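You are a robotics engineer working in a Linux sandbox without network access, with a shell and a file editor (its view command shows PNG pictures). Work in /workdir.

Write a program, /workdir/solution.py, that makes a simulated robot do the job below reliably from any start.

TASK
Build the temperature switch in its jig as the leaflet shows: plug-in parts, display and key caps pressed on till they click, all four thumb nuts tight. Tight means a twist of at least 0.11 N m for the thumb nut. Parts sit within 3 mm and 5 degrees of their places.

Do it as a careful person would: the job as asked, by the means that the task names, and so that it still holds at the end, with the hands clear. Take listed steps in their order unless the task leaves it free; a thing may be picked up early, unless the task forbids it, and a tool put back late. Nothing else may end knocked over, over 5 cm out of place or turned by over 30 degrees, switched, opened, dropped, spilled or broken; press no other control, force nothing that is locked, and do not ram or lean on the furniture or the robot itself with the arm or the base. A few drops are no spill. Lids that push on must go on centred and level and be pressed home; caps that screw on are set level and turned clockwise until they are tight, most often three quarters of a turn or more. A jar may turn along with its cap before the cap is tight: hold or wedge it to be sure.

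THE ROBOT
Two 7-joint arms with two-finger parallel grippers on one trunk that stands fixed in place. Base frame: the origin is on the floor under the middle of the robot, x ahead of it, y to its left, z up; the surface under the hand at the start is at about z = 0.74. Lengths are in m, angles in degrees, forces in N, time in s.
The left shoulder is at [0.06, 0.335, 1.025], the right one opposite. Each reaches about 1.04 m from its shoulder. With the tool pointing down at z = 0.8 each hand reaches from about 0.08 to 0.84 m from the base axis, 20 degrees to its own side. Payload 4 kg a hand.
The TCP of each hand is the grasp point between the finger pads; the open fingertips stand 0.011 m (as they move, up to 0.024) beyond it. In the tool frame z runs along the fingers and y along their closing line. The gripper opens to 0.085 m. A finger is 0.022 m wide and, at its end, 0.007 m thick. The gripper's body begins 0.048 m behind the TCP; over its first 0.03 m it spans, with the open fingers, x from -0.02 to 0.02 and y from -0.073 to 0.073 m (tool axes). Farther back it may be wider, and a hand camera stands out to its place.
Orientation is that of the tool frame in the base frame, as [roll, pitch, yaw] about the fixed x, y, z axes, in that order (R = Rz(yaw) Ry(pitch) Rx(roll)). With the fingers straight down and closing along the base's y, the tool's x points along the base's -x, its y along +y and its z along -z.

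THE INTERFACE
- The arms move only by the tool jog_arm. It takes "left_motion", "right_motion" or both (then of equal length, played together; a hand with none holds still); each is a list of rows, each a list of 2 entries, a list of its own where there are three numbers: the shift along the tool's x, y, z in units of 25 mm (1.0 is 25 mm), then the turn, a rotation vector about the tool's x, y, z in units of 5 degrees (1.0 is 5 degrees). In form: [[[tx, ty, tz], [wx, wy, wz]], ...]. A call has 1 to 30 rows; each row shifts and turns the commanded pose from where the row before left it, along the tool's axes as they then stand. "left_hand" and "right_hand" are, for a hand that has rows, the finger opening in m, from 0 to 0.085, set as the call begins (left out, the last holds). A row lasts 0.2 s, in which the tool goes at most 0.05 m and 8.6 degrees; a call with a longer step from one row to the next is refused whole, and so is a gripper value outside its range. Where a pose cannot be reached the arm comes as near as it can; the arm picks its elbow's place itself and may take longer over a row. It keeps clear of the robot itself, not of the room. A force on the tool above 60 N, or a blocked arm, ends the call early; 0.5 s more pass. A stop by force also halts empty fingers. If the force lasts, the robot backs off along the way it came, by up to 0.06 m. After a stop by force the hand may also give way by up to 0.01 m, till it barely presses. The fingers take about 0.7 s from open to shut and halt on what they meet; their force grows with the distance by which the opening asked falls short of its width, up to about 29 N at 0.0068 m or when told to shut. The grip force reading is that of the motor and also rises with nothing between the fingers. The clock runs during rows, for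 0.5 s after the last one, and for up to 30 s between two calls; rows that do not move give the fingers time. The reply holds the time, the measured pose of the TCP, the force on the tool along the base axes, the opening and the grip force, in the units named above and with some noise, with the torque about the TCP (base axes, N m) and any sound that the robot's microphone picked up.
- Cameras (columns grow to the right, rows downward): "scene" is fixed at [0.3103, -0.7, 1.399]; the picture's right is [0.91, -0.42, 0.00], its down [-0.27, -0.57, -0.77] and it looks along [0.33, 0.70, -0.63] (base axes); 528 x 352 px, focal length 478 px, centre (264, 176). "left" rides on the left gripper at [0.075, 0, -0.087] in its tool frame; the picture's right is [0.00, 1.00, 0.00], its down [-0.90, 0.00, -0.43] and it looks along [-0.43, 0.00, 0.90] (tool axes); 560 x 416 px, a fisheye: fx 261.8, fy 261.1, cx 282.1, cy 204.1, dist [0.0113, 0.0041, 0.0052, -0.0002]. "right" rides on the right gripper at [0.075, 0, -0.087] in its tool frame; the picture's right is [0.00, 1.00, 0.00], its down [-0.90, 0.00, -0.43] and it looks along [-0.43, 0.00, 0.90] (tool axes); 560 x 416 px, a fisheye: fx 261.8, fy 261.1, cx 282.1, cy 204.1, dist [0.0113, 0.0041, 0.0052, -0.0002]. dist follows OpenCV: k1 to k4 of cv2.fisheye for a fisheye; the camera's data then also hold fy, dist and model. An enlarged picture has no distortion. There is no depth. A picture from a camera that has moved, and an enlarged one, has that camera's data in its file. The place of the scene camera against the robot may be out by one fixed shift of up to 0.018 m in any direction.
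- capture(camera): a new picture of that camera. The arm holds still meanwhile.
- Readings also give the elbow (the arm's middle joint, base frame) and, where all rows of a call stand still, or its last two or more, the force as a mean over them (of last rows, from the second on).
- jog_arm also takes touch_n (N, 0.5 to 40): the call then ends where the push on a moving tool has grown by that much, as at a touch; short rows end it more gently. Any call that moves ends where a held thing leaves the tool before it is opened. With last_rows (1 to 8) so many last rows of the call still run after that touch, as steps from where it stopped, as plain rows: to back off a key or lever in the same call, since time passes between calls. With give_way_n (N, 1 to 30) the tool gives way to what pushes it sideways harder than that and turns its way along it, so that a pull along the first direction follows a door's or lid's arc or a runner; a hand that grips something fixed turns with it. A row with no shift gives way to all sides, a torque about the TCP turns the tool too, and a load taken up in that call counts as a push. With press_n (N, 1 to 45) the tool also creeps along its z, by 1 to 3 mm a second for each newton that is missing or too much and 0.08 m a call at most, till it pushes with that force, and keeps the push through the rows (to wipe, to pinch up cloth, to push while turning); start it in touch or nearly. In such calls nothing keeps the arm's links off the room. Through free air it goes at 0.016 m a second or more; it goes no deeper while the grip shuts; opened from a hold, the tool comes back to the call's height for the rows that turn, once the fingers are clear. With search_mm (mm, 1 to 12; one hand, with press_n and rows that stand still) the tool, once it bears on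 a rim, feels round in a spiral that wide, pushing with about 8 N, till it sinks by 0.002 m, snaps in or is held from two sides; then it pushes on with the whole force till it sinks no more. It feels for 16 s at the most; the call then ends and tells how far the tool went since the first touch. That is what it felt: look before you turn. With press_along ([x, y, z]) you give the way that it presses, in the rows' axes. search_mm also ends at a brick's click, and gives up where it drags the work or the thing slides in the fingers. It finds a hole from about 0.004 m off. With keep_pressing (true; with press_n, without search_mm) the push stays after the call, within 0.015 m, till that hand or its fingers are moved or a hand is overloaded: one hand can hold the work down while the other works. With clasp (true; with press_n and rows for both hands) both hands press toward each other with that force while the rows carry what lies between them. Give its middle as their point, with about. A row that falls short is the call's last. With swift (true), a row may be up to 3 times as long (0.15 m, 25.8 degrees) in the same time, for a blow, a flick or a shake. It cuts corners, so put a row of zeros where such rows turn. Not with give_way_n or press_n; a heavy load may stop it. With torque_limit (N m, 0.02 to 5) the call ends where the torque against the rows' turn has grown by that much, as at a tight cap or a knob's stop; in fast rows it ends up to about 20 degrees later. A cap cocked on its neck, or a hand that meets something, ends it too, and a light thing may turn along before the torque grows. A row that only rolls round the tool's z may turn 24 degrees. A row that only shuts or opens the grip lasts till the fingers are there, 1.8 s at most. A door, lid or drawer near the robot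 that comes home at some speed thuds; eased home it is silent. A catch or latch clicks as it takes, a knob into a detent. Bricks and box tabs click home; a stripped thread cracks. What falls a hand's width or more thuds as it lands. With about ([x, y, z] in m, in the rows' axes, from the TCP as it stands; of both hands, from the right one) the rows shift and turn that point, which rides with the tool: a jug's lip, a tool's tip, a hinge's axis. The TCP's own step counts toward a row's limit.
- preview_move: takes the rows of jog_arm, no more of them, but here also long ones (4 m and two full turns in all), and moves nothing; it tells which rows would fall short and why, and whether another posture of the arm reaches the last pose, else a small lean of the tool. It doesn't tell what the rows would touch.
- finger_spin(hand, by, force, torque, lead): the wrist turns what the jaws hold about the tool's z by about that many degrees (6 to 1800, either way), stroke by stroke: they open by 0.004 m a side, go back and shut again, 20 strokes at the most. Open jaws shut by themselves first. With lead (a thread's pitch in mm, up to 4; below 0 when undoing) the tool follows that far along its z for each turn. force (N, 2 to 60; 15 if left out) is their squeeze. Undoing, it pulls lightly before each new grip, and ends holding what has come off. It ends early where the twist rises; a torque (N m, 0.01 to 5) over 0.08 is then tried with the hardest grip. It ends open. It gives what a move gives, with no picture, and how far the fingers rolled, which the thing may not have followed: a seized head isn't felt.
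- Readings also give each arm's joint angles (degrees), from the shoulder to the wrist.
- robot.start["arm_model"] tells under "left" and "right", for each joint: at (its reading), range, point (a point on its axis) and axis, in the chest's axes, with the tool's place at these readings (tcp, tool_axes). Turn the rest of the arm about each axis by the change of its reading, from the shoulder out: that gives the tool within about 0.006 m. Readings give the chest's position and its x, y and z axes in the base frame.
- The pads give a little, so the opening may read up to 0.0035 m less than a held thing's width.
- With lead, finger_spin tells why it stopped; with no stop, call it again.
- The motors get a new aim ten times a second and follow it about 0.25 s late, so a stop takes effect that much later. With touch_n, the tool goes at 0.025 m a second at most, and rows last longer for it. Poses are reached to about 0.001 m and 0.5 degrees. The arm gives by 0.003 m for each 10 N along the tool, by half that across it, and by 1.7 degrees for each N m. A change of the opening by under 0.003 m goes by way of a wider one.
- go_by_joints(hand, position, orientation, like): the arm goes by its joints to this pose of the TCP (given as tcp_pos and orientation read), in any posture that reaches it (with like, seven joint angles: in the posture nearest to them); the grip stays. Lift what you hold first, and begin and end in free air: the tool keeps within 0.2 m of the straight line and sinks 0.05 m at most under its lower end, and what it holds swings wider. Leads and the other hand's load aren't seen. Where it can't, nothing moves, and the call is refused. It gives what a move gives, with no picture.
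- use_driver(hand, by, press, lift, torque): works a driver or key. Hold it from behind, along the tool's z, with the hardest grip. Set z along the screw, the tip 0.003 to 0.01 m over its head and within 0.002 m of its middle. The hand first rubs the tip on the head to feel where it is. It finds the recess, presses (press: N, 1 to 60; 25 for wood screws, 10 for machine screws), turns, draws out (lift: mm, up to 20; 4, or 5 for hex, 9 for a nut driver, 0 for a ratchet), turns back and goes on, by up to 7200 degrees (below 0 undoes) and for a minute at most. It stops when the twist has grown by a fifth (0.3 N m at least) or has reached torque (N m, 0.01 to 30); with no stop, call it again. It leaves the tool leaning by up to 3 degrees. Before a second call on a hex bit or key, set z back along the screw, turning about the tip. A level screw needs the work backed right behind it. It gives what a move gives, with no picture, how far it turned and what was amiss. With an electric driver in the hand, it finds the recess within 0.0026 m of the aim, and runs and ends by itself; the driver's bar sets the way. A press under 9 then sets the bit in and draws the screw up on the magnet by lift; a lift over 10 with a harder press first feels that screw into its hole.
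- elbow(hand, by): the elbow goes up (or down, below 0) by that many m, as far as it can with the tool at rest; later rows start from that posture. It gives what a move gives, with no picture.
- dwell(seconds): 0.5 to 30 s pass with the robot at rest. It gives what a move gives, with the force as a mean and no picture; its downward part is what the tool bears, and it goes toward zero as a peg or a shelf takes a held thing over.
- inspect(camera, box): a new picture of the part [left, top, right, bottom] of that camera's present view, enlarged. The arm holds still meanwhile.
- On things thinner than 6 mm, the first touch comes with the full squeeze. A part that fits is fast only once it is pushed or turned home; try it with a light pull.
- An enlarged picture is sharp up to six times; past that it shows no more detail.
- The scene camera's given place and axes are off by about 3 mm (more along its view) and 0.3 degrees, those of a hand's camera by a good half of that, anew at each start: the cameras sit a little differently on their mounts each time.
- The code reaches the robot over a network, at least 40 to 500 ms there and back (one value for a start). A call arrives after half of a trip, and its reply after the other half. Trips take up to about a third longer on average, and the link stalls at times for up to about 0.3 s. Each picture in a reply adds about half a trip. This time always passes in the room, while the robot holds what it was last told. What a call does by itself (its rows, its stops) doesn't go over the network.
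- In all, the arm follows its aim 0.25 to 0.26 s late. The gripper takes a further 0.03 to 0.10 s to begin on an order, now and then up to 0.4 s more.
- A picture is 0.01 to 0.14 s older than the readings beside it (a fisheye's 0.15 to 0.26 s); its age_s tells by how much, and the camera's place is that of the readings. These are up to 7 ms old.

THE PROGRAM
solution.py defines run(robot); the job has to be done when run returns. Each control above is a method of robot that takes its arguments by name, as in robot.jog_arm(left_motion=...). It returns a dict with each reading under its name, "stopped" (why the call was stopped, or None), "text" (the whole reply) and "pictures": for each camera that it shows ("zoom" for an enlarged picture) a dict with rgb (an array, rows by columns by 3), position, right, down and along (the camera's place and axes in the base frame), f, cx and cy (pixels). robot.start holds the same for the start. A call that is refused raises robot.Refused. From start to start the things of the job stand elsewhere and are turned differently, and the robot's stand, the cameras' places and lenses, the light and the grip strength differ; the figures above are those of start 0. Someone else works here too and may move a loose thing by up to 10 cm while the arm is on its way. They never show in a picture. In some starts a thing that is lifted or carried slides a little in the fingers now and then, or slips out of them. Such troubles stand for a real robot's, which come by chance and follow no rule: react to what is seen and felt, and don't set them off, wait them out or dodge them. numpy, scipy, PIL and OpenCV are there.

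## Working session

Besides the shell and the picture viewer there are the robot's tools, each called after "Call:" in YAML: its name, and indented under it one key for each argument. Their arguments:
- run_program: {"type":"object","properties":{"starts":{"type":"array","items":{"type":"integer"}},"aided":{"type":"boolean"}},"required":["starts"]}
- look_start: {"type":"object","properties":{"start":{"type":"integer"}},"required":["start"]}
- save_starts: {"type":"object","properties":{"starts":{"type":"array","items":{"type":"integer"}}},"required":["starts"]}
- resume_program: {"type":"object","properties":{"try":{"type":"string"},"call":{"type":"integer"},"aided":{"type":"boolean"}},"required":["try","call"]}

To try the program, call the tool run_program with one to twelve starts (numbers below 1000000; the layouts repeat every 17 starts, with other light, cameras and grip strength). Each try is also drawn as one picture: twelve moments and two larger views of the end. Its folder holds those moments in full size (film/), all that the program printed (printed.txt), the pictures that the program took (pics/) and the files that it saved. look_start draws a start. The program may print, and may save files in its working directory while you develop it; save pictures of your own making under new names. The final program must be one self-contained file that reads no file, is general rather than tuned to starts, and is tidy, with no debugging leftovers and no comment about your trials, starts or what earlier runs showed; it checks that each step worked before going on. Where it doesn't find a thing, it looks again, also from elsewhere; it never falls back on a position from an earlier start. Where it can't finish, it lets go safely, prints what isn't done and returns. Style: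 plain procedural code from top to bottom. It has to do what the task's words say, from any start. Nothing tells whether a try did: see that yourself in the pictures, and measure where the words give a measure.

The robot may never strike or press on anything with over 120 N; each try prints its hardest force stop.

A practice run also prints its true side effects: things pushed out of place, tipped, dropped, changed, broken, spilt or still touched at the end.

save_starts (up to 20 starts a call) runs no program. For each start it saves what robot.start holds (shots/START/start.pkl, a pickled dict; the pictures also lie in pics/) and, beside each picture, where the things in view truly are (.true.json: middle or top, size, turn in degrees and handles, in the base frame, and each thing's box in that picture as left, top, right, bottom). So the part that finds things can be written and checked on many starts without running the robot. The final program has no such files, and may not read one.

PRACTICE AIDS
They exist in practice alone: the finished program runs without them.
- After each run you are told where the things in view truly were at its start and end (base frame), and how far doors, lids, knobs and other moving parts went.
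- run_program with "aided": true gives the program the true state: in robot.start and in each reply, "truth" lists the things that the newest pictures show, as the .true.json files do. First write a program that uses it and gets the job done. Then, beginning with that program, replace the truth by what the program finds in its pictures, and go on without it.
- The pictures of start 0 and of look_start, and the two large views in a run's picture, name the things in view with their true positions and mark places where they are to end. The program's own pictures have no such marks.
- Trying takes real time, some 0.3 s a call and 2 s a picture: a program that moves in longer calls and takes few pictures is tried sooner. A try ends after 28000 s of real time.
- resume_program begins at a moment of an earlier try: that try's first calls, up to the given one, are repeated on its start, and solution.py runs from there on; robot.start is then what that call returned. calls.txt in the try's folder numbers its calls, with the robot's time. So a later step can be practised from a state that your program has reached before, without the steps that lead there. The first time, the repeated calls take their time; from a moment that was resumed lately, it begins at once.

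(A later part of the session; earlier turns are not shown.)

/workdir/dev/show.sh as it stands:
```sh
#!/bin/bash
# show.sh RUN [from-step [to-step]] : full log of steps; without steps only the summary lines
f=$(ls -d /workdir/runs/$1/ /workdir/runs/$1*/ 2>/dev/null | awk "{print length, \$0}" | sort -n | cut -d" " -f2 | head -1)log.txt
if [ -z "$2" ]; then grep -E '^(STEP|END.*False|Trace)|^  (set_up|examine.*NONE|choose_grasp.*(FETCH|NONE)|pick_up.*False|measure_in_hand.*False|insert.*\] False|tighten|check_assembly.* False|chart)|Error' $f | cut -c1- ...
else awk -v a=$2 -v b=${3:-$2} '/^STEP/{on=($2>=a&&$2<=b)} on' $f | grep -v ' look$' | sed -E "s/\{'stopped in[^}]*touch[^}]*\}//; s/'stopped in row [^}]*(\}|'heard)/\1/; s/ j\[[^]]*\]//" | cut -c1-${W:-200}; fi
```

Call:
run_program:
  starts: [3,5,7,2]
  aided: true

```text
start 3: the program ran to its end; ended at 2072 s after 688 calls; force stops 0; side effects: none; picture: runs/019_start3/film.png
truly, at the start (base frame, m): power board middle [0.58, 0.23, 0.763], turned -90.0 degrees; board pillar middle [0.81, -0.147, 0.749], turned 106.0 degrees; board pillar middle [0.662, -0.036, 0.762], turned 129.0 degrees; board pillar middle [0.778, 0.09, 0.762], turned -118.0 degrees; board pillar middle [0.658, -0.25, 0.762], turned -135.0 degrees; display board middle [0.664, 0.23, 0.765], turned -90.0 degrees; case cover middle [0.755, 0.23, 0.771], turned -90.0 degrees; plug-in relay middle [0.827, 0.321, 0.748], turned 52.0 degrees; blade fuse middle [0.532, 0.08, 0.76], turned 142.0 degrees; buzzer middle [0.488, 0.192, 0.758], turned 140.0 degrees; output connector middle [0.675, 0.359, 0.759], turned 175.0 degrees; display module middle [0.529, -0.094, 0.757], turned 140.0 degrees; key cap middle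 [0.707, -0.233, 0.757], turned 56.0 degrees; key cap middle [0.761, -0.102, 0.757], turned 0.0 degrees; key cap middle [0.636, -0.016, 0.757], turned 89.0 degrees; key cap middle [0.713, 0.017, 0.757], turned 77.0 degrees
truly, at the end (base frame, m): power board middle [0.589, 0.071, 0.765], turned -89.0 degrees; board pillar middle [0.568, 0.122, 0.775], turned 168.0 degrees; board pillar middle [0.608, 0.123, 0.775], turned -24.0 degrees; display board middle [0.589, 0.071, 0.79], turned -89.0 degrees; case cover middle [0.589, 0.07, 0.777], turned -90.0 degrees; plug-in relay middle [0.589, 0.106, 0.772], turned 91.0 degrees; blade fuse middle [0.589, 0.082, 0.773], turned 91.0 degrees; buzzer middle [0.589, 0.06, 0.771], turned 104.0 degrees; display module middle [0.589, 0.071, 0.793], turned 91.0 degrees; key cap middle [0.6, 0.105, 0.797], turned 128.0 degrees; key cap middle [0.577, 0.105, 0.797], turned 75.0 degrees; key cap middle [0.601, 0.037, 0.797], turned 45.0 degrees; key cap middle [0.578, 0.037, 0.797], turned 58.0 degrees; thumb nut middle [0.609, 0.019, 0.803], turned -121.0 degrees; thumb nut middle [0.568, 0.122, 0.803], turned -1.0 degrees; thumb nut middle [0.568, 0.018, 0.803], turned -9.0 degrees
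The temperature switch is built.

start 5: the program ran to its end; ended at 2103 s after 669 calls; force stops 0; side effects: none; picture: runs/019_start5/film.png
truly, at the start (base frame, m): power board middle [0.58, 0.08, 0.763], turned -90.0 degrees; board pillar middle [0.712, -0.034, 0.762], turned 151.0 degrees; board pillar middle [0.507, -0.267, 0.762], turned 121.0 degrees; board pillar middle [0.559, -0.162, 0.762], turned 163.0 degrees; board pillar middle [0.795, -0.252, 0.762], turned -121.0 degrees; display board middle [0.664, 0.08, 0.765], turned -90.0 degrees; case cover middle [0.823, 0.261, 0.766], turned -82.0 degrees; plug-in relay middle [0.591, 0.273, 0.759], turned -41.0 degrees; blade fuse middle [0.653, -0.093, 0.76], turned 123.0 degrees; buzzer middle [0.76, 0.077, 0.758], turned -133.0 degrees; output connector middle [0.53, 0.063, 0.759], turned 76.0 degrees; display module middle [0.771, -0.106, 0.757], turned -95.0 degrees; key cap middle [0.551, -0.216, 0.757], turned -167.0 degrees; key cap middle [0.495, -0.139, 0.757], turned 42.0 degrees; key cap middle [0.741, -0.421, 0.757], turned 40.0 degrees; key cap middle [0.589, -0.189, 0.757], turned 6.0 degrees
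truly, at the end (base frame, m): power board middle [0.59, -0.08, 0.765], turned -90.0 degrees; board pillar middle [0.61, -0.028, 0.775], turned 128.0 degrees; board pillar middle [0.61, -0.132, 0.775], turned 46.0 degrees; board pillar middle [0.57, -0.132, 0.775], turned -10.0 degrees; display board middle [0.59, -0.08, 0.79], turned -90.0 degrees; case cover middle [0.59, -0.08, 0.777], turned -90.0 degrees; plug-in relay middle [0.59, -0.045, 0.772], turned -90.0 degrees; buzzer middle [0.59, -0.091, 0.771], turned 172.0 degrees; output connector middle [0.59, -0.115, 0.772], turned 90.0 degrees; display module middle [0.59, -0.08, 0.793], turned 90.0 degrees; key cap middle [0.601, -0.046, 0.797], turned -124.0 degrees; key cap middle [0.578, -0.046, 0.797], turned 72.0 degrees; key cap middle [0.601, -0.114, 0.797], turned 127.0 degrees; key cap middle [0.578, -0.114, 0.797], turned 60.0 degrees; thumb nut middle [0.611, -0.028, 0.803], turned 170.0 degrees; thumb nut middle [0.57, -0.028, 0.803], turned 33.0 degrees
Not done: nut, nut

start 7: the program ran to its end; ended at 988 s after 531 calls; force stops 0; side effects: ts red is still touched; ts blue is still touched; picture: runs/019_start7/film.png
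truly, at the start (base frame, m): power board middle [0.58, 0.13, 0.763], turned -90.0 degrees; board pillar middle [0.811, -0.311, 0.751], turned -112.0 degrees; board pillar middle [0.732, 0.027, 0.762], turned 32.0 degrees; board pillar middle [0.7, -0.099, 0.762], turned -167.0 degrees; board pillar middle [0.707, -0.042, 0.762], turned 83.0 degrees; display board middle [0.664, 0.13, 0.765], turned -90.0 degrees; case cover middle [0.755, 0.13, 0.771], turned -90.0 degrees; plug-in relay middle [0.711, 0.3, 0.759], turned 11.0 degrees; blade fuse middle [0.743, 0.264, 0.76], turned -167.0 degrees; buzzer middle [0.848, 0.214, 0.746], turned -70.0 degrees; output connector middle [0.508, 0.181, 0.759], turned -135.0 degrees; display module middle [0.519, -0.217, 0.757], turned 116.0 degrees; key cap middle [0.625, -0.247, 0.757], turned 104.0 degrees; key cap middle [0.794, -0.1, 0.757], turned -58.0 degrees; key cap middle [0.64, -0.366, 0.757], turned 67.0 degrees; key cap middle [0.51, -0.149, 0.757], turned -41.0 degrees
truly, at the end (base frame, m): power board middle [0.59, -0.029, 0.765], turned -90.0 degrees; board pillar middle [0.571, -0.082, 0.775], turned -74.0 degrees; board pillar middle [0.612, -0.082, 0.775], turned 119.0 degrees; board pillar middle [0.571, 0.022, 0.775], turned -170.0 degrees; display board middle [0.382, -0.43, 1.004], turned -90.0 degrees; case cover middle [0.755, 0.13, 0.771], turned -90.0 degrees; plug-in relay middle [0.59, 0.006, 0.772], turned -90.0 degrees; blade fuse middle [0.59, -0.018, 0.773], turned 91.0 degrees; buzzer middle [0.59, -0.04, 0.771], turned -175.0 degrees; output connector middle [0.59, -0.064, 0.772], turned -90.0 degrees; display module middle [0.519, -0.217, 0.757], turned 116.0 degrees; key cap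 middle [0.393, -0.398, 1.018], turned -137.0 degrees; key cap middle [0.37, -0.398, 1.015], turned 31.0 degrees; key cap middle [0.393, -0.465, 1.007], turned 140.0 degrees; key cap middle [0.37, -0.465, 1.003], turned -6.0 degrees; thumb nut middle [0.698, -0.237, 0.756], turned 10.0 degrees
Not done: red cap, display, cover, nut, nut, nut, nut

start 2: the program ran to its end; ended at 1007 s after 384 calls; force stops 0; side effects: none; picture: runs/019_start2/film.png
truly, at the start (base frame, m): power board middle [0.58, 0.23, 0.763], turned -90.0 degrees; board pillar middle [0.667, 0.137, 0.762], turned -146.0 degrees; board pillar middle [0.522, 0.108, 0.762], turned 21.0 degrees; board pillar middle [0.523, -0.095, 0.762], turned 63.0 degrees; board pillar middle [0.769, 0.124, 0.762], turned 54.0 degrees; display board middle [0.664, 0.23, 0.765], turned -90.0 degrees; case cover middle [0.842, 0.381, 0.76], turned -87.0 degrees; plug-in relay middle [0.505, 0.143, 0.759], turned -35.0 degrees; blade fuse middle [0.66, 0.382, 0.76], turned -74.0 degrees; buzzer middle [0.693, 0.014, 0.758], turned 124.0 degrees; output connector middle [0.755, 0.168, 0.759], turned 100.0 degrees; display module middle [0.703, -0.187, 0.757], turned -138.0 degrees; key cap middle [0.69, 0.064, 0.757], turned 140.0 degrees; key cap middle [0.77, 0.045, 0.757], turned 149.0 degrees; key cap middle [0.497, 0.005, 0.757], turned 12.0 degrees; key cap middle [0.716, -0.278, 0.757], turned 87.0 degrees
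truly, at the end (base frame, m): power board middle [0.59, 0.071, 0.765], turned -90.0 degrees; board pillar middle [0.667, 0.137, 0.762], turned -146.0 degrees; board pillar middle [0.522, 0.108, 0.762], turned 21.0 degrees; board pillar middle [0.523, -0.095, 0.762], turned 63.0 degrees; board pillar middle [0.769, 0.124, 0.762], turned 54.0 degrees; display board middle [0.664, 0.23, 0.765], turned -90.0 degrees; case cover middle [0.842, 0.381, 0.76], turned -87.0 degrees; plug-in relay middle [0.505, 0.143, 0.759], turned -35.0 degrees; buzzer middle [0.693, 0.014, 0.758], turned 124.0 degrees; output connector middle [0.59, 0.036, 0.772], turned 90.0 degrees; display module middle [0.703, -0.187, 0.757], turned -138.0 degrees; key cap middle [0.77, 0.045, 0.757], turned 149.0 degrees; key cap middle [0.497, 0.005, 0.757], turned 12.0 degrees; key cap middle [0.716, -0.278, 0.757], turned 87.0 degrees; thumb nut middle [0.751, -0.278, 0.756], turned 170.0 degrees; thumb nut middle [0.588, -0.131, 0.756], turned 101.0 degrees
Not done: buzzer, fuse, relay, pillar, pillar, pillar, pillar, display board, green cap, yellow cap, blue cap, red cap, display, cover, nut, nut, nut, nut
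```

```bash
cd /workdir; for s in 3 5 7 2; do echo == $s; W=170 dev/show.sh 019_start$s | grep -v '^  chart' | grep -v 'check_assembly.* True'; done
```

```text
== 3
  set_up [7.9s] [590.29  70.03 756.7 ] tilt 0.0 yaw -90.0 {'left': [0.86, 0.54, 0.37, -0.07, 0.22, 0.26], 'right': [1.24, -0.83, 1.23, 0.05, -0.29, 0.14]}
[0 power c42 t84] [1 connector c68 t128]
  choose_grasp [0.5s] left cost 46.0 FETCH up [0. 0. 1.] gap 21 [675.34 359.1  778.95] lean [-0.  0.] yaw 85.8
[2 buzzer c106 t196] [3 fuse c127 t229] [4 relay c153 t271]
  choose_grasp [1.0s] left cost 202.8 FETCH up [-1.  0.  0.] gap 28 [822.18 319.56 767.07] lean [  2.8 -15.3] yaw -167.3
  choose_grasp [1.0s] left cost 56.5 FETCH up [-0.34  0.    0.94] gap 28 [684.58 117.11 777.07] lean [3.4 5.9] yaw 149.9
[5 pillar c214 t419] [6 pillar c233 t454]
  choose_grasp [1.4s] left cost 47.9 FETCH up [0. 0. 1.] gap 19 [773.07  91.32 780.95] lean [ -4.5 -15.4] yaw 163.8
[7 pillar c273 t528]
  choose_grasp [1.2s] right cost 45.1 FETCH up [0. 0. 1.] gap 19 [ 658.35 -250.    781.66] lean [0. 0.] yaw -146.5
[8 pillar c314 t614]
  choose_grasp [0.3s] right cost 155.9 FETCH up [ 0. -0.  1.] gap 19 [ 805.57 -148.31  769.72] lean [  5.4 -21.5] yaw -165.9
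[9 display c359 t705] [10 green c385 t748]
  choose_grasp [1.3s] left cost 48.4 FETCH up [0. 0. 1.] gap 20 [710.02  18.6  777.25] lean [-5.1 -6.2] yaw 140.8
[11 yellow c419 t813] [12 blue c439 t847]
  choose_grasp [1.2s] right cost 49.4 FETCH up [0. 0. 1.] gap 20 [ 757.19 -103.15  777.25] lean [ 2.1 -7.7] yaw -164.8
[13 red c475 t920] [14 display c496 t957] [15 cover c517 t995] [16 nut c538 t1053]
  tighten [0.2s] True
[17 nut c569 t1292]
  tighten [0.2s] True
[18 nut c594 t1503]
  choose_grasp [1.3s] left cost 51.9 FETCH up [0. 0. 1.] gap 24 [777.52 147.13 777.24] lean [-2.  -7.8] yaw 165.8
  tighten [0.2s] True
[19 nut c640 t1773]
  tighten [0.2s] True
  tighten [0.0s] True
  tighten [0.0s] True
  tighten [0.0s] True
  tighten [0.0s] True

== 5
  set_up [7.4s] [590.47 -79.71 756.8 ] tilt 0.0 yaw -90.0 {'left': [-2.79, -0.31, -0.05, 0.0, -0.0, -0.05], 'right': [-0.03, 0.12, 0.87, -0.07, -0.05, -0.03]}
[0 power c41 t92] [1 connector c61 t131] [2 buzzer c86 t178]
  choose_grasp [1.2s] left cost 48.7 FETCH up [0. 0. 1.] gap 21 [756.28  81.43 778.15] lean [-11.2 -11.4] yaw 135.4
[3 fuse c122 t252] [4 relay c143 t295] [5 pillar c169 t348] [6 pillar c192 t398]
  choose_grasp [1.4s] right cost 46.0 FETCH up [0. 0. 1.] gap 19 [710.46 -34.75 778.59] lean [ 4.6 -6.6] yaw -145.2
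[7 pillar c229 t474] [8 pillar c255 t522]
  choose_grasp [1.3s] right cost 47.4 FETCH up [0. 0. 1.] gap 19 [ 790.24 -252.9   781.05] lean [  3.9 -15.5] yaw -165.9
[9 display c295 t604] [10 green c316 t647] [11 yellow c343 t701] [12 blue c368 t750] [13 red c388 t795] [14 display c411 t837]
  choose_grasp [0.5s] right cost 48.6 FETCH up [0. 0. 1.] gap 53 [ 765.83 -105.21  775.97] lean [ -1.4 -15.9] yaw 175.1
[15 cover c452 t930]
  choose_grasp [0.2s] left cost 53.9 FETCH up [0. 0. 1.] gap 83 [819.02 260.3  784.96] lean [  2.5 -14.2] yaw 98.1
[16 nut c491 t1019]
  tighten [0.2s] True
[17 nut c525 t1255]
  tighten [0.2s] True
[18 nut c557 t1479]
  choose_grasp [1.4s] right cost 208.1 FETCH up [-0.91 -0.24 -0.34] gap 24 [453.65  -2.55 766.29] lean [-3.2 -7.8] yaw -19.3
  choose_grasp [0.3s] right cost 54.4 FETCH up [-0.05  0.34  0.94] gap 24 [ 681.44 -134.12  779.77] lean [-8.  -0.7] yaw -85.0
  tighten [0.2s] True
[19 nut c623 t1807]
  tighten [0.2s] True
  tighten [0.0s] False
  tighten [0.0s] True
  tighten [0.0s] True
  tighten [0.0s] False

== 7
  set_up [7.5s] [590.24 -29.63 756.8 ] tilt 0.0 yaw -89.9 {'left': [0.3, 0.58, -2.89, -0.08, 0.08, 0.02], 'right': [1.33, 1.3, -2.75, 0.08, -0.11, -0.05]}
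[0 power c41 t84] [1 connector c64 t122] [2 buzzer c83 t157]
  choose_grasp [0.3s] left cost 63.9 FETCH up [0.04 0.34 0.94] gap 21 [839.16 211.16 766.88] lean [  5.8 -15.5] yaw 20.7
[3 fuse c122 t239] [4 relay c149 t289] [5 pillar c173 t336] [6 pillar c193 t380] [7 pillar c218 t423]
  choose_grasp [1.2s] right cost 47.1 FETCH up [0. 0. 1.] gap 19 [729.09  23.9  778.16] lean [ 12.2 -10.3] yaw -130.1
[8 pillar c251 t486]
  choose_grasp [1.4s] right cost 48.9 FETCH up [0. 0. 1.] gap 19 [ 811.21 -310.23  771.64] lean [  3.  -15.7] yaw -169.0
[9 display c285 t553] [10 green c311 t597] [11 yellow c332 t637] [12 blue c358 t684]
  choose_grasp [1.3s] right cost 53.1 FETCH up [0. 0. 1.] gap 20 [788.   -99.44 778.16] lean [ -0.2 -16. ] yaw 179.4
[13 red c392 t758]
  check_assembly [0.3s] red cap False share 0.15  | studs [-0.03  0.37] | power board [0.54 0.64] | display board [0.87 0.78]
  examine [1.2s] red cap -> NONE
  examine [1.3s] red cap -> NONE
  examine [1.3s] red cap -> NONE
  examine [0.3s] red cap -> NONE
  examine [0.3s] red cap -> NONE
  examine [0.3s] red cap -> NONE
  examine [0.4s] red cap -> NONE
  examine [2.7s] red cap -> NONE
  examine [0.3s] red cap -> NONE
  examine [0.3s] red cap -> NONE
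  examine [0.3s] red cap -> NONE
  examine [1.2s] red cap -> NONE
END 13 red cap False

== 2
  set_up [7.5s] [590.31  70.25 756.8 ] tilt 0.0 yaw -90.0 {'left': [-1.06, 0.8, -1.27, 0.13, 0.15, -0.08], 'right': [-1.28, 0.07, -0.25, -0.25, -0.02, -0.14]}
[0 power c49 t133] [1 connector c70 t178]
  pick_up [0.0s] False share 0.46 
  pick_up [0.0s] False share 0.47 
  pick_up [0.0s] False share 0.47 
  pick_up [0.0s] False share 0.51 
  choose_grasp [0.5s] left cost 47.6 FETCH up [0. 0. 1.] gap 21 [752.51 167.9  780.32] lean [ 1.4 -7.9] yaw -170.2
  choose_grasp [0.5s] right cost 360.1 FETCH up [0. 0. 1.] gap 21 [539.8   62.36 784.4 ] lean [ -3.9 -38.1] yaw -3.2
[2 buzzer c178 t476]
  pick_up [0.0s] False share 0.45 
  pick_up [0.0s] False share 0.4 
  pick_up [0.0s] False share 0.36 
  pick_up [0.0s] False share 0.33 
  pick_up [0.0s] False share 0.38 
  pick_up [0.0s] False share 0.36 
  pick_up [0.0s] False share 0.34 
  pick_up [0.0s] False share 0.39 
  pick_up [0.0s] False share 0.34 
  pick_up [0.0s] False share 0.34 
  pick_up [0.0s] False share 0.39 
  pick_up [0.0s] False share 0.38 
  pick_up [0.0s] False share 0.35 
  pick_up [0.0s] False share 0.37 
END 2 buzzer False
```

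```bash
cd /workdir; W=230 dev/show.sh 019_start7 13 | head -40
```

```text
STEP 13 red cap call 392 t 758.7
    #393 t763 r r14 {'right_hand': 85.0} [ 695.3 -332.   862.2] lean [ 0.1 -0.3] yaw -90.0 F[0.2, 0.1, -1.2] w84.9  
    #395 t765 r r9 {'right_hand': 85.0} [ 595.1 -241.9  862.4] lean [ 0.1 -0.3] yaw -90.0 F[-0.1, 0.5, 0.0] w84.9  
  identify [0.3s] ['red cap'] 2v at [ 625.36 -247.    759.8 ] -> red cap 0.76 [ 624.92 -246.43  750.52] tilt 1.8 yaw -8.6
  examine [0.4s] red cap -> red cap [ 625.2  -246.66  750.8 ] tilt 0.0 yaw -13.2 TRUE [('key cap', [-0.2, -0.3, 0.3], 104.0, 0)]
  choose_grasp [0.0s] right cost 1.1 direct gap 19 [ 625.2  -246.66  777.76] lean [0. 0.] yaw 151.8
    #397 t771 r r23 {'right_hand': 18.8} [ 625.6 -246.5  801.2] lean [0.1 0.3] yaw 151.9 F[0.3, 0.1, 0.8] w18.4  
    #399 t773 r r8 {'touch_n': 4} [ 625.8 -246.1  778. ] lean [-0.  -0.1] yaw 151.9 F[-1.1, 0.6, -0.8] w18.4  
    #400 t775 r r3 {'right_hand': 0.0} [ 625.8 -246.1  777.9] lean [-0.  -0.1] yaw 151.9 F[-0.4, -0.4, 0.5] w10.7  
    #401 t776 r r4  [ 625.5 -245.9  783.5] lean [-0.  -0.1] yaw 151.9 F[-0.1, 0.7, 0.3] w10.7  
  pick_up [0.0s] True share 0.85 [-0.29 -0.   27.42] tilt 180.0 yaw 180.0
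    #402 t782 r r27  [603.    4.  836.8] lean [-0.2  0. ] yaw -90.3 F[0.6, 0.5, -0.5] w10.7  
  measure_in_hand [0.0s] True [-1.31  0.06 27.42] tilt 180.0 yaw 180.0 agree 0.57 TRUE [('key cap', [-0.1, 0.4, 2.7], -137.0, 3)]
    #404 t785 r r8 {'touch_n': 4} [602.8   5.  823.8] lean [-0.2  0. ] yaw -90.2 F[-0.3, 0.8, -0.8] w10.7  
    #405 t786 r r3  [602.8   5.  824. ] lean [-0.2  0. ] yaw -90.2 F[-0.4, 0.7, -0.7] w10.7  
    #406 t787 r r3  [602.1   4.2 824.6] lean [-0.2  0. ] yaw -90.2 F[-0.3, -0.2, -0.5] w10.7  
    #407 t788 r r3  [602.1   4.2 824.5] lean [-0.2  0. ] yaw -90.2 F[0.3, 0.3, -0.9] w10.7  
    #408 t790 r r3  [601.9   4.9 823.9] lean [0.3 0.1] yaw -90.2 F[-0.2, -0.6, -0.3] w10.7  
    #409 t791 r r3  [602.    4.9 823.9] lean [0.3 0.1] yaw -90.2 F[0.3, -1.0, -0.7] w10.7  
    #410 t792 r r3  [602.    4.9 823.9] lean [0.3 0.1] yaw -90.2 F[0.2, 0.1, -1.3] w10.7  
    #411 t794 r r8 {'touch_n': 4} [602.8   4.5 816.6] lean [0.3 0.1] yaw -90.2 F[-0.3, -0.1, 2.4] w10.7  
    #412 t796 r r5 {'press_n': 18} [603.1   5.2 815. ] lean [ 0.1 -0. ] yaw -90.2 F[-4.5, -2.9, 17.9] w10.7 {'heard': 'snap'} 
  insert [0.1s] True clicked True err [ 0.88  0.62 -3.22]
    #413 t798 r r2 {'right_hand': 15.7} [602.6   4.7 815.8] lean [-0.  -0.1] yaw -90.2 F[1.0, 0.0, 0.9] w15.9  
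    #414 t800 r r6  [602.6   4.9 830.5] lean [ 0.1 -0.1] yaw -90.2 F[-0.7, -0.6, -0.7] w15.9  
    #415 t803 r r12 {'right_hand': 85.0} [ 660.2 -115.6  862.6] lean [-0.1  0. ] yaw -90.1 F[0.0, 0.7, -0.3] w84.7  
    #417 t805 r r9 {'right_hand': 85.0} [560.1 -24.6 862.7] lean [-0.1  0. ] yaw -90.1 F[0.2, -0.6, -0.1] w84.7  
    #419 t808 r r9 {'right_hand': 85.0} [ 522.8 -121.1  863.3] lean [-0.1  0. ] yaw -90.1 F[-0.1, 0.1, -1.2] w84.7  
    #421 t811 r r11 {'right_hand': 85.0} [682.7   9.2 862.2] lean [-0.1  0. ] yaw -90.1 F[0.0, -0.3, 0.0] w84.7  
  check_assembly [0.3s] red cap False share 0.15  | studs [-0.03  0.37] | power board [0.54 0.64] | display board [0.87 0.78]
    #423 t814 r r9 {'right_hand': 85.0} [672.2 -82.4 863.2] lean [-0.1  0. ] yaw -90.1 F[0.4, 0.0, -0.1] w84.7  
    #425 t816 r r9 {'right_hand': 85.0} [573.1   8.4 863.2] lean [-0.1  0. ] yaw -90.1 F[0.1, -0.5, 0.8] w84.7  
  identify [1.1s] ['red cap'] 2v at [602.27   3.32 796.73] -> red cap 0.00 [602.27   3.32 750.8 ] tilt 0.0 yaw 0.0
  examine [1.2s] red cap -> NONE
    #427 t821 r r11 {'right_hand': 85.0} [ 649.8 -144.8 1009.9] lean [ 0.1 -0.1] yaw -90.0 F[-0.5, 0.8, 0.1] w84.7  
    #430 t824 r r11 {'right_hand': 85.0} [ 651.  -375.3 1009.3] lean [ 0.1 -0.1] yaw -90.0 F[0.3, -0.5, -0.3] w84.7  
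    #433 t826 r r8  [ 429.1 -400.9 1019.2] lean [ 0.1 -0.1] yaw -90.0 F[0.5, 0.2, -0.8] w84.7  
    #434 t830 l r13 {'left_hand': 85.0} [ 648.9  144.3 1010.7] lean [ 0.  -0.1] yaw 90.0 F[-0.4, -0.2, -0.9] w85.2  
    #437 t833 l r11 {'left_hand': 85.0} [ 650.4  374.7 1010.1] lean [ 0.  -0.1] yaw 90.0 F[0.3, 0.2, -0.2] w85.2  
  chart [2.3s] blu404(587,2) blu833(518,-217) dar103(569,23) dar10766(762,135) dar200(592,0) dar4018(774,454) dar4464(609,-45) dar601(533,-228) dar736(447,422) gre1598(609,-29) gre3282(577,-44) gre434(589,24) whi14(740,143) whi19(
```

```bash
cd /workdir; W=230 dev/show.sh 019_start2 1 | head -60
```

```text
STEP 1 connector call 70 t 178.3
    #71 t183 l r12 {'left_hand': 85.0} [723.9 254.  863.3] lean [0.1 0.2] yaw 90.4 F[0.4, -0.6, 0.2] w85.3  
    #73 t185 l r9 {'left_hand': 85.0} [724.  172.7 860.7] lean [0.1 0.2] yaw 89.9 F[0.4, -0.5, 0.7] w85.3  
    #74 t186 l r16  [723.8 173.8 867.3] lean [-0.1 -0.3] yaw 89.9 F[0.3, 0.2, 0.4] w85.3  
    #75 t190 l r0 {'position': [0.43, 0.4, 1.02], 'like': [137.5, -42.5, 81.4, 83.8, 42.8, 100.4, 130.4], 'orientation': [-180.0, 0.0, -90.0]} [ 429.9  400.6 1019.9] lean [-0.2 -0.1] yaw 90.1 F[0.5, 0.4, -1.2] w85.3  
    #76 t194 l r16 {'left_hand': 85.0} [708.7 156.5 867.7] lean [ 0.2 -0. ] yaw 89.7 F[-0.1, 0.2, 1.0] w85.3  
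  identify [2.3s] ['connector', 'green cap'] 2v at [754.81 168.84 759.8 ] -> connector 0.85 [755.24 168.09 751.45] tilt 0.4 yaw 99.7
  examine [2.4s] connector -> connector [755.43 168.41 750.8 ] tilt 0.0 yaw 99.2 TRUE [('output connector', [-0.4, -0.4, 0.2], 100.0, 0)]
  choose_grasp [0.0s] left cost 7.2 direct gap 28 [755.43 168.41 781.72] lean [-0.  0.] yaw 99.2
    #78 t198 l r13 {'left_hand': 28.0} [712.3 159.2 864.5] lean [0.3 0. ] yaw 91.8 F[0.8, -0.3, 0.4] w28.1  
    #79 t199 l r16  [712.  159.6 870.2] lean [ 0.  -0.5] yaw 92.2 F[-0.1, 0.4, 0.5] w28.1  
    #80 t203 l r0 {'position': [0.43, 0.4, 1.02], 'like': [137.5, -42.5, 81.4, 83.8, 42.8, 100.4, 130.4], 'orientation': [-180.0, 0.0, -90.0]} [ 429.6  400.  1019.6] lean [ 0.1 -0.2] yaw 89.8 F[0.3, 0.3, 0.2] w28.1  
    #81 t207 l r21 {'left_hand': 28.0} [721.6 166.2 843.6] lean [-0.2  0.3] yaw 99.4 F[-0.2, -0.4, 0.1] w28.1  
  pick_up [0.0s] False share 0.46 
    #82 t209 l r3  [722.4 167.9 856. ] lean [-0.3  0. ] yaw 99.9 F[0.3, -0.3, 0.0] w28.1  
    #83 t211 l r8 {'left_hand': 85.0} [725.  251.7 864.5] lean [-0.2 -0.2] yaw 90.2 F[-0.3, 0.3, 0.5] w85.3  
    #85 t214 l r9 {'left_hand': 85.0} [725.7 175.4 863.7] lean [0. 0.] yaw 89.9 F[0.1, -0.4, -1.0] w85.3  
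    #86 t215 l r16  [725.9 177.5 873.9] lean [-0.2 -0.4] yaw 90.4 F[0.2, -0.7, 0.1] w85.3  
    #87 t219 l r0 {'position': [0.43, 0.4, 1.02], 'like': [137.5, -42.5, 81.4, 83.8, 42.8, 100.4, 130.4], 'orientation': [-180.0, 0.0, -90.0]} [ 429.7  400.5 1019.5] lean [-0.1  0. ] yaw 90.0 F[0.5, -0.4, -0.1] w85.3  
    #88 t223 l r16 {'left_hand': 85.0} [709.8 158.  872.5] lean [ 0.2 -0. ] yaw 89.9 F[-0.5, 0.4, -0.4] w85.3  
  identify [2.5s] ['connector', 'green cap'] 2v at [755.43 168.41 758.75] -> connector 0.84 [755.07 168.19 750.71] tilt 0.7 yaw 99.7
  examine [2.5s] connector -> connector [755.14 168.29 750.8 ] tilt 0.0 yaw 99.7 TRUE [('output connector', [-0.1, -0.3, 0.2], 100.0, 0)]
  choose_grasp [0.5s] left cost 7.7 direct gap 28 [755.14 168.29 781.72] lean [-0.  0.] yaw -80.3
    #90 t231 l r30 {'left_hand': 28.0} [722.8 164.  847.8] lean [-0.6 -0.4] yaw -120.5 F[-0.4, -0.3, 0.2] w28.5  
    #91 t233 l r4 {'left_hand': 28.0} [722.2 164.3 839.1] lean [-0.6 -0.4] yaw -120.6 F[0.8, -0.3, -0.2] w28.5  
    #92 t235 l r27  [723.2 165.7 859. ] lean [-0.6 -0.4] yaw -120.1 F[0.1, 0.7, 0.5] w28.5  
    #93 t244 l r0 {'position': [0.43, 0.4, 1.02], 'like': [137.5, -42.5, 81.4, 83.8, 42.8, 100.4, 130.4], 'orientation': [-180.0, 0.0, -90.0]} [ 430.1  400.  1019.8] lean [ 0.2 -0.1] yaw 90.3 F[0.6, 0.0, -0.3] w28.5  
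    #94 t251 l r30 {'left_hand': 28.0} [721.6 164.4 845.8] lean [-0.4  0.2] yaw -83.2 F[-0.2, 0.1, 0.2] w28.5  
    #95 t252 l r4 {'left_hand': 28.0} [721.4 163.2 837.3] lean [-0.3  0.2] yaw -83.3 F[0.0, -0.5, -0.5] w28.5  
  pick_up [0.0s] False share 0.47 
    #96 t254 l r3  [721.4 164.3 849.4] lean [-0.3  0.2] yaw -83.3 F[-0.4, -0.4, 0.0] w28.5  
    #97 t260 l r29 {'left_hand': 85.0} [723.8 253.9 862.7] lean [-0.2 -0.2] yaw 90.2 F[-0.4, 0.2, -0.5] w85.3  
    #99 t263 l r9 {'left_hand': 85.0} [725.3 174.5 863.1] lean [-0.1 -0.2] yaw 90.2 F[0.7, 0.1, 0.0] w85.3  
    #100 t264 l r16  [726.  176.8 873. ] lean [-0.2 -0.2] yaw 90.7 F[0.4, -0.3, -0.1] w85.3  
    #101 t268 l r0 {'position': [0.43, 0.4, 1.02], 'like': [137.5, -42.5, 81.4, 83.8, 42.8, 100.4, 130.4], 'orientation': [-180.0, 0.0, -90.0]} [ 429.6  400.1 1020. ] lean [ 0.2 -0. ] yaw 90.0 F[0.2, 0.1, -0.5] w85.3  
    #102 t272 l r16 {'left_hand': 85.0} [709.  155.6 871.5] lean [-0.3  0.2] yaw 90.1 F[-0.2, 0.5, 0.2] w85.3  
  identify [2.4s] ['connector', 'green cap'] 2v at [755.14 168.29 758.75] -> connector 0.83 [754.58 168.19 751.59] tilt 0.6 yaw -80.3
  examine [2.4s] connector -> connector [754.79 168.62 750.8 ] tilt 0.0 yaw -80.2 TRUE [('output connector', [0.2, -0.6, 0.2], 100.0, 0)]
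  choose_grasp [0.5s] left cost 37.0 direct gap 28 [754.79 168.62 781.72] lean [-0.  0.] yaw 99.8
    #104 t277 l r13 {'left_hand': 28.0} [713.6 157.8 864.3] lean [-0.3 -0.1] yaw 92.4 F[0.0, -0.9, 0.5] w27.7  
    #105 t278 l r16  [715.4 161.  874.3] lean [-0.3 -0.1] yaw 92.9 F[0.5, -0.2, 0.6] w27.7  
    #106 t282 l r0 {'position': [0.43, 0.4, 1.02], 'like': [137.5, -42.5, 81.4, 83.8, 42.8, 100.4, 130.4], 'orientation': [-180.0, 0.0, -90.0]} [ 430.   400.3 1020.1] lean [ 0.3 -0.1] yaw 90.0 F[0.7, 0.0, 0.6] w27.7  
    #107 t286 l r21 {'left_hand': 28.0} [721.  163.3 842.5] lean [-0.2 -0. ] yaw 99.7 F[-0.4, 0.6, 0.0] w27.7  
  pick_up [0.0s] False share 0.47 
    #108 t288 l r3  [721.6 164.8 856.1] lean [-0.3 -0.1] yaw 100.3 F[-0.1, -0.5, -0.2] w27.7  
    #109 t290 l r9 {'left_hand': 85.0} [724.  254.7 864. ] lean [-0.2  0.2] yaw 90.1 F[-0.1, 0.6, -1.1] w85.3  
    #111 t293 l r9 {'left_hand': 85.0} [724.1 172.4 861.8] lean [-0.2 -0.1] yaw 89.8 F[-0.2, 0.7, 0.4] w85.3  
    #112 t294 l r16  [724.3 174.2 872. ] lean [-0.2 -0.1] yaw 90.3 F[-0.3, -0.4, 0.1] w85.3  
    #113 t298 l r0 {'position': [0.43, 0.4, 1.02], 'like': [137.5, -42.5, 81.4, 83.8, 42.8, 100.4, 130.4], 'orientation': [-180.0, 0.0, -90.0]} [ 429.7  399.7 1019.9] lean [-0.3 -0.1] yaw 89.9 F[0.5, 1.2, 0.5] w85.3  
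    #114 t302 l r16 {'left_hand': 85.0} [709.5 158.2 868.8] lean [0.2 0.2] yaw 90.1 F[-0.1, -0.2, 0.0] w85.3  
  identify [2.5s] ['connector', 'green cap'] 2v at [754.79 168.62 758.75] -> connector 0.86 [755.08 167.98 751.09] tilt 0.3 yaw 99.8
  examine [2.5s] connector -> connector [755.16 168.09 750.8 ] tilt 0.0 yaw 99.9 TRUE [('output connector', [-0.2, -0.1, 0.2], 100.0, 0)]
  choose_grasp [0.5s] left cost 37.7 direct gap 28 [755.16 168.09 781.72] lean [-0.  0.] yaw -80.1
    #116 t310 l r30 {'left_hand': 28.0} [720.6 164.6 849.5] lean [ 0.2 -0.3] yaw -129.2 F[-0.8, 0.2, -0.6] w28.3  
    #117 t312 l r4 {'left_hand': 28.0} [720.8 164.2 840.2] lean [ 0.2 -0.3] yaw -129.2 F[-0.2, 0.8, 0.3] w28.3  
    #118 t314 l r26  [721.4 166.4 860.1] lean [-0.1 -0.6] yaw -128.7 F[-0.1, -1.1, 0.9] w28.3  
    #119 t323 l r0 {'position': [0.43, 0.4, 1.02], 'like': [137.5, -42.5, 81.4, 83.8, 42.8, 100.4, 130.4], 'orientation': [-180.0, 0.0, -90.0]} [ 429.9  399.7 1020.2] lean [ 0.2 -0.2] yaw 90.3 F[-0.8, -0.1, -0.2] w28.3  
    #120 t329 l r30 {'left_hand': 28.0} [720.8 163.9 842.5] lean [-0.1  0.2] yaw -82.5 F[0.6, -0.3, 0.0] w28.3  
    #121 t331 l r4 {'left_hand': 28.0} [721.1 163.3 834. ] lean [-0.1  0.2] yaw -82.6 F[-0.5, 0.1, -0.2] w28.3  
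  pick_up [0.0s] False share 0.51 
```

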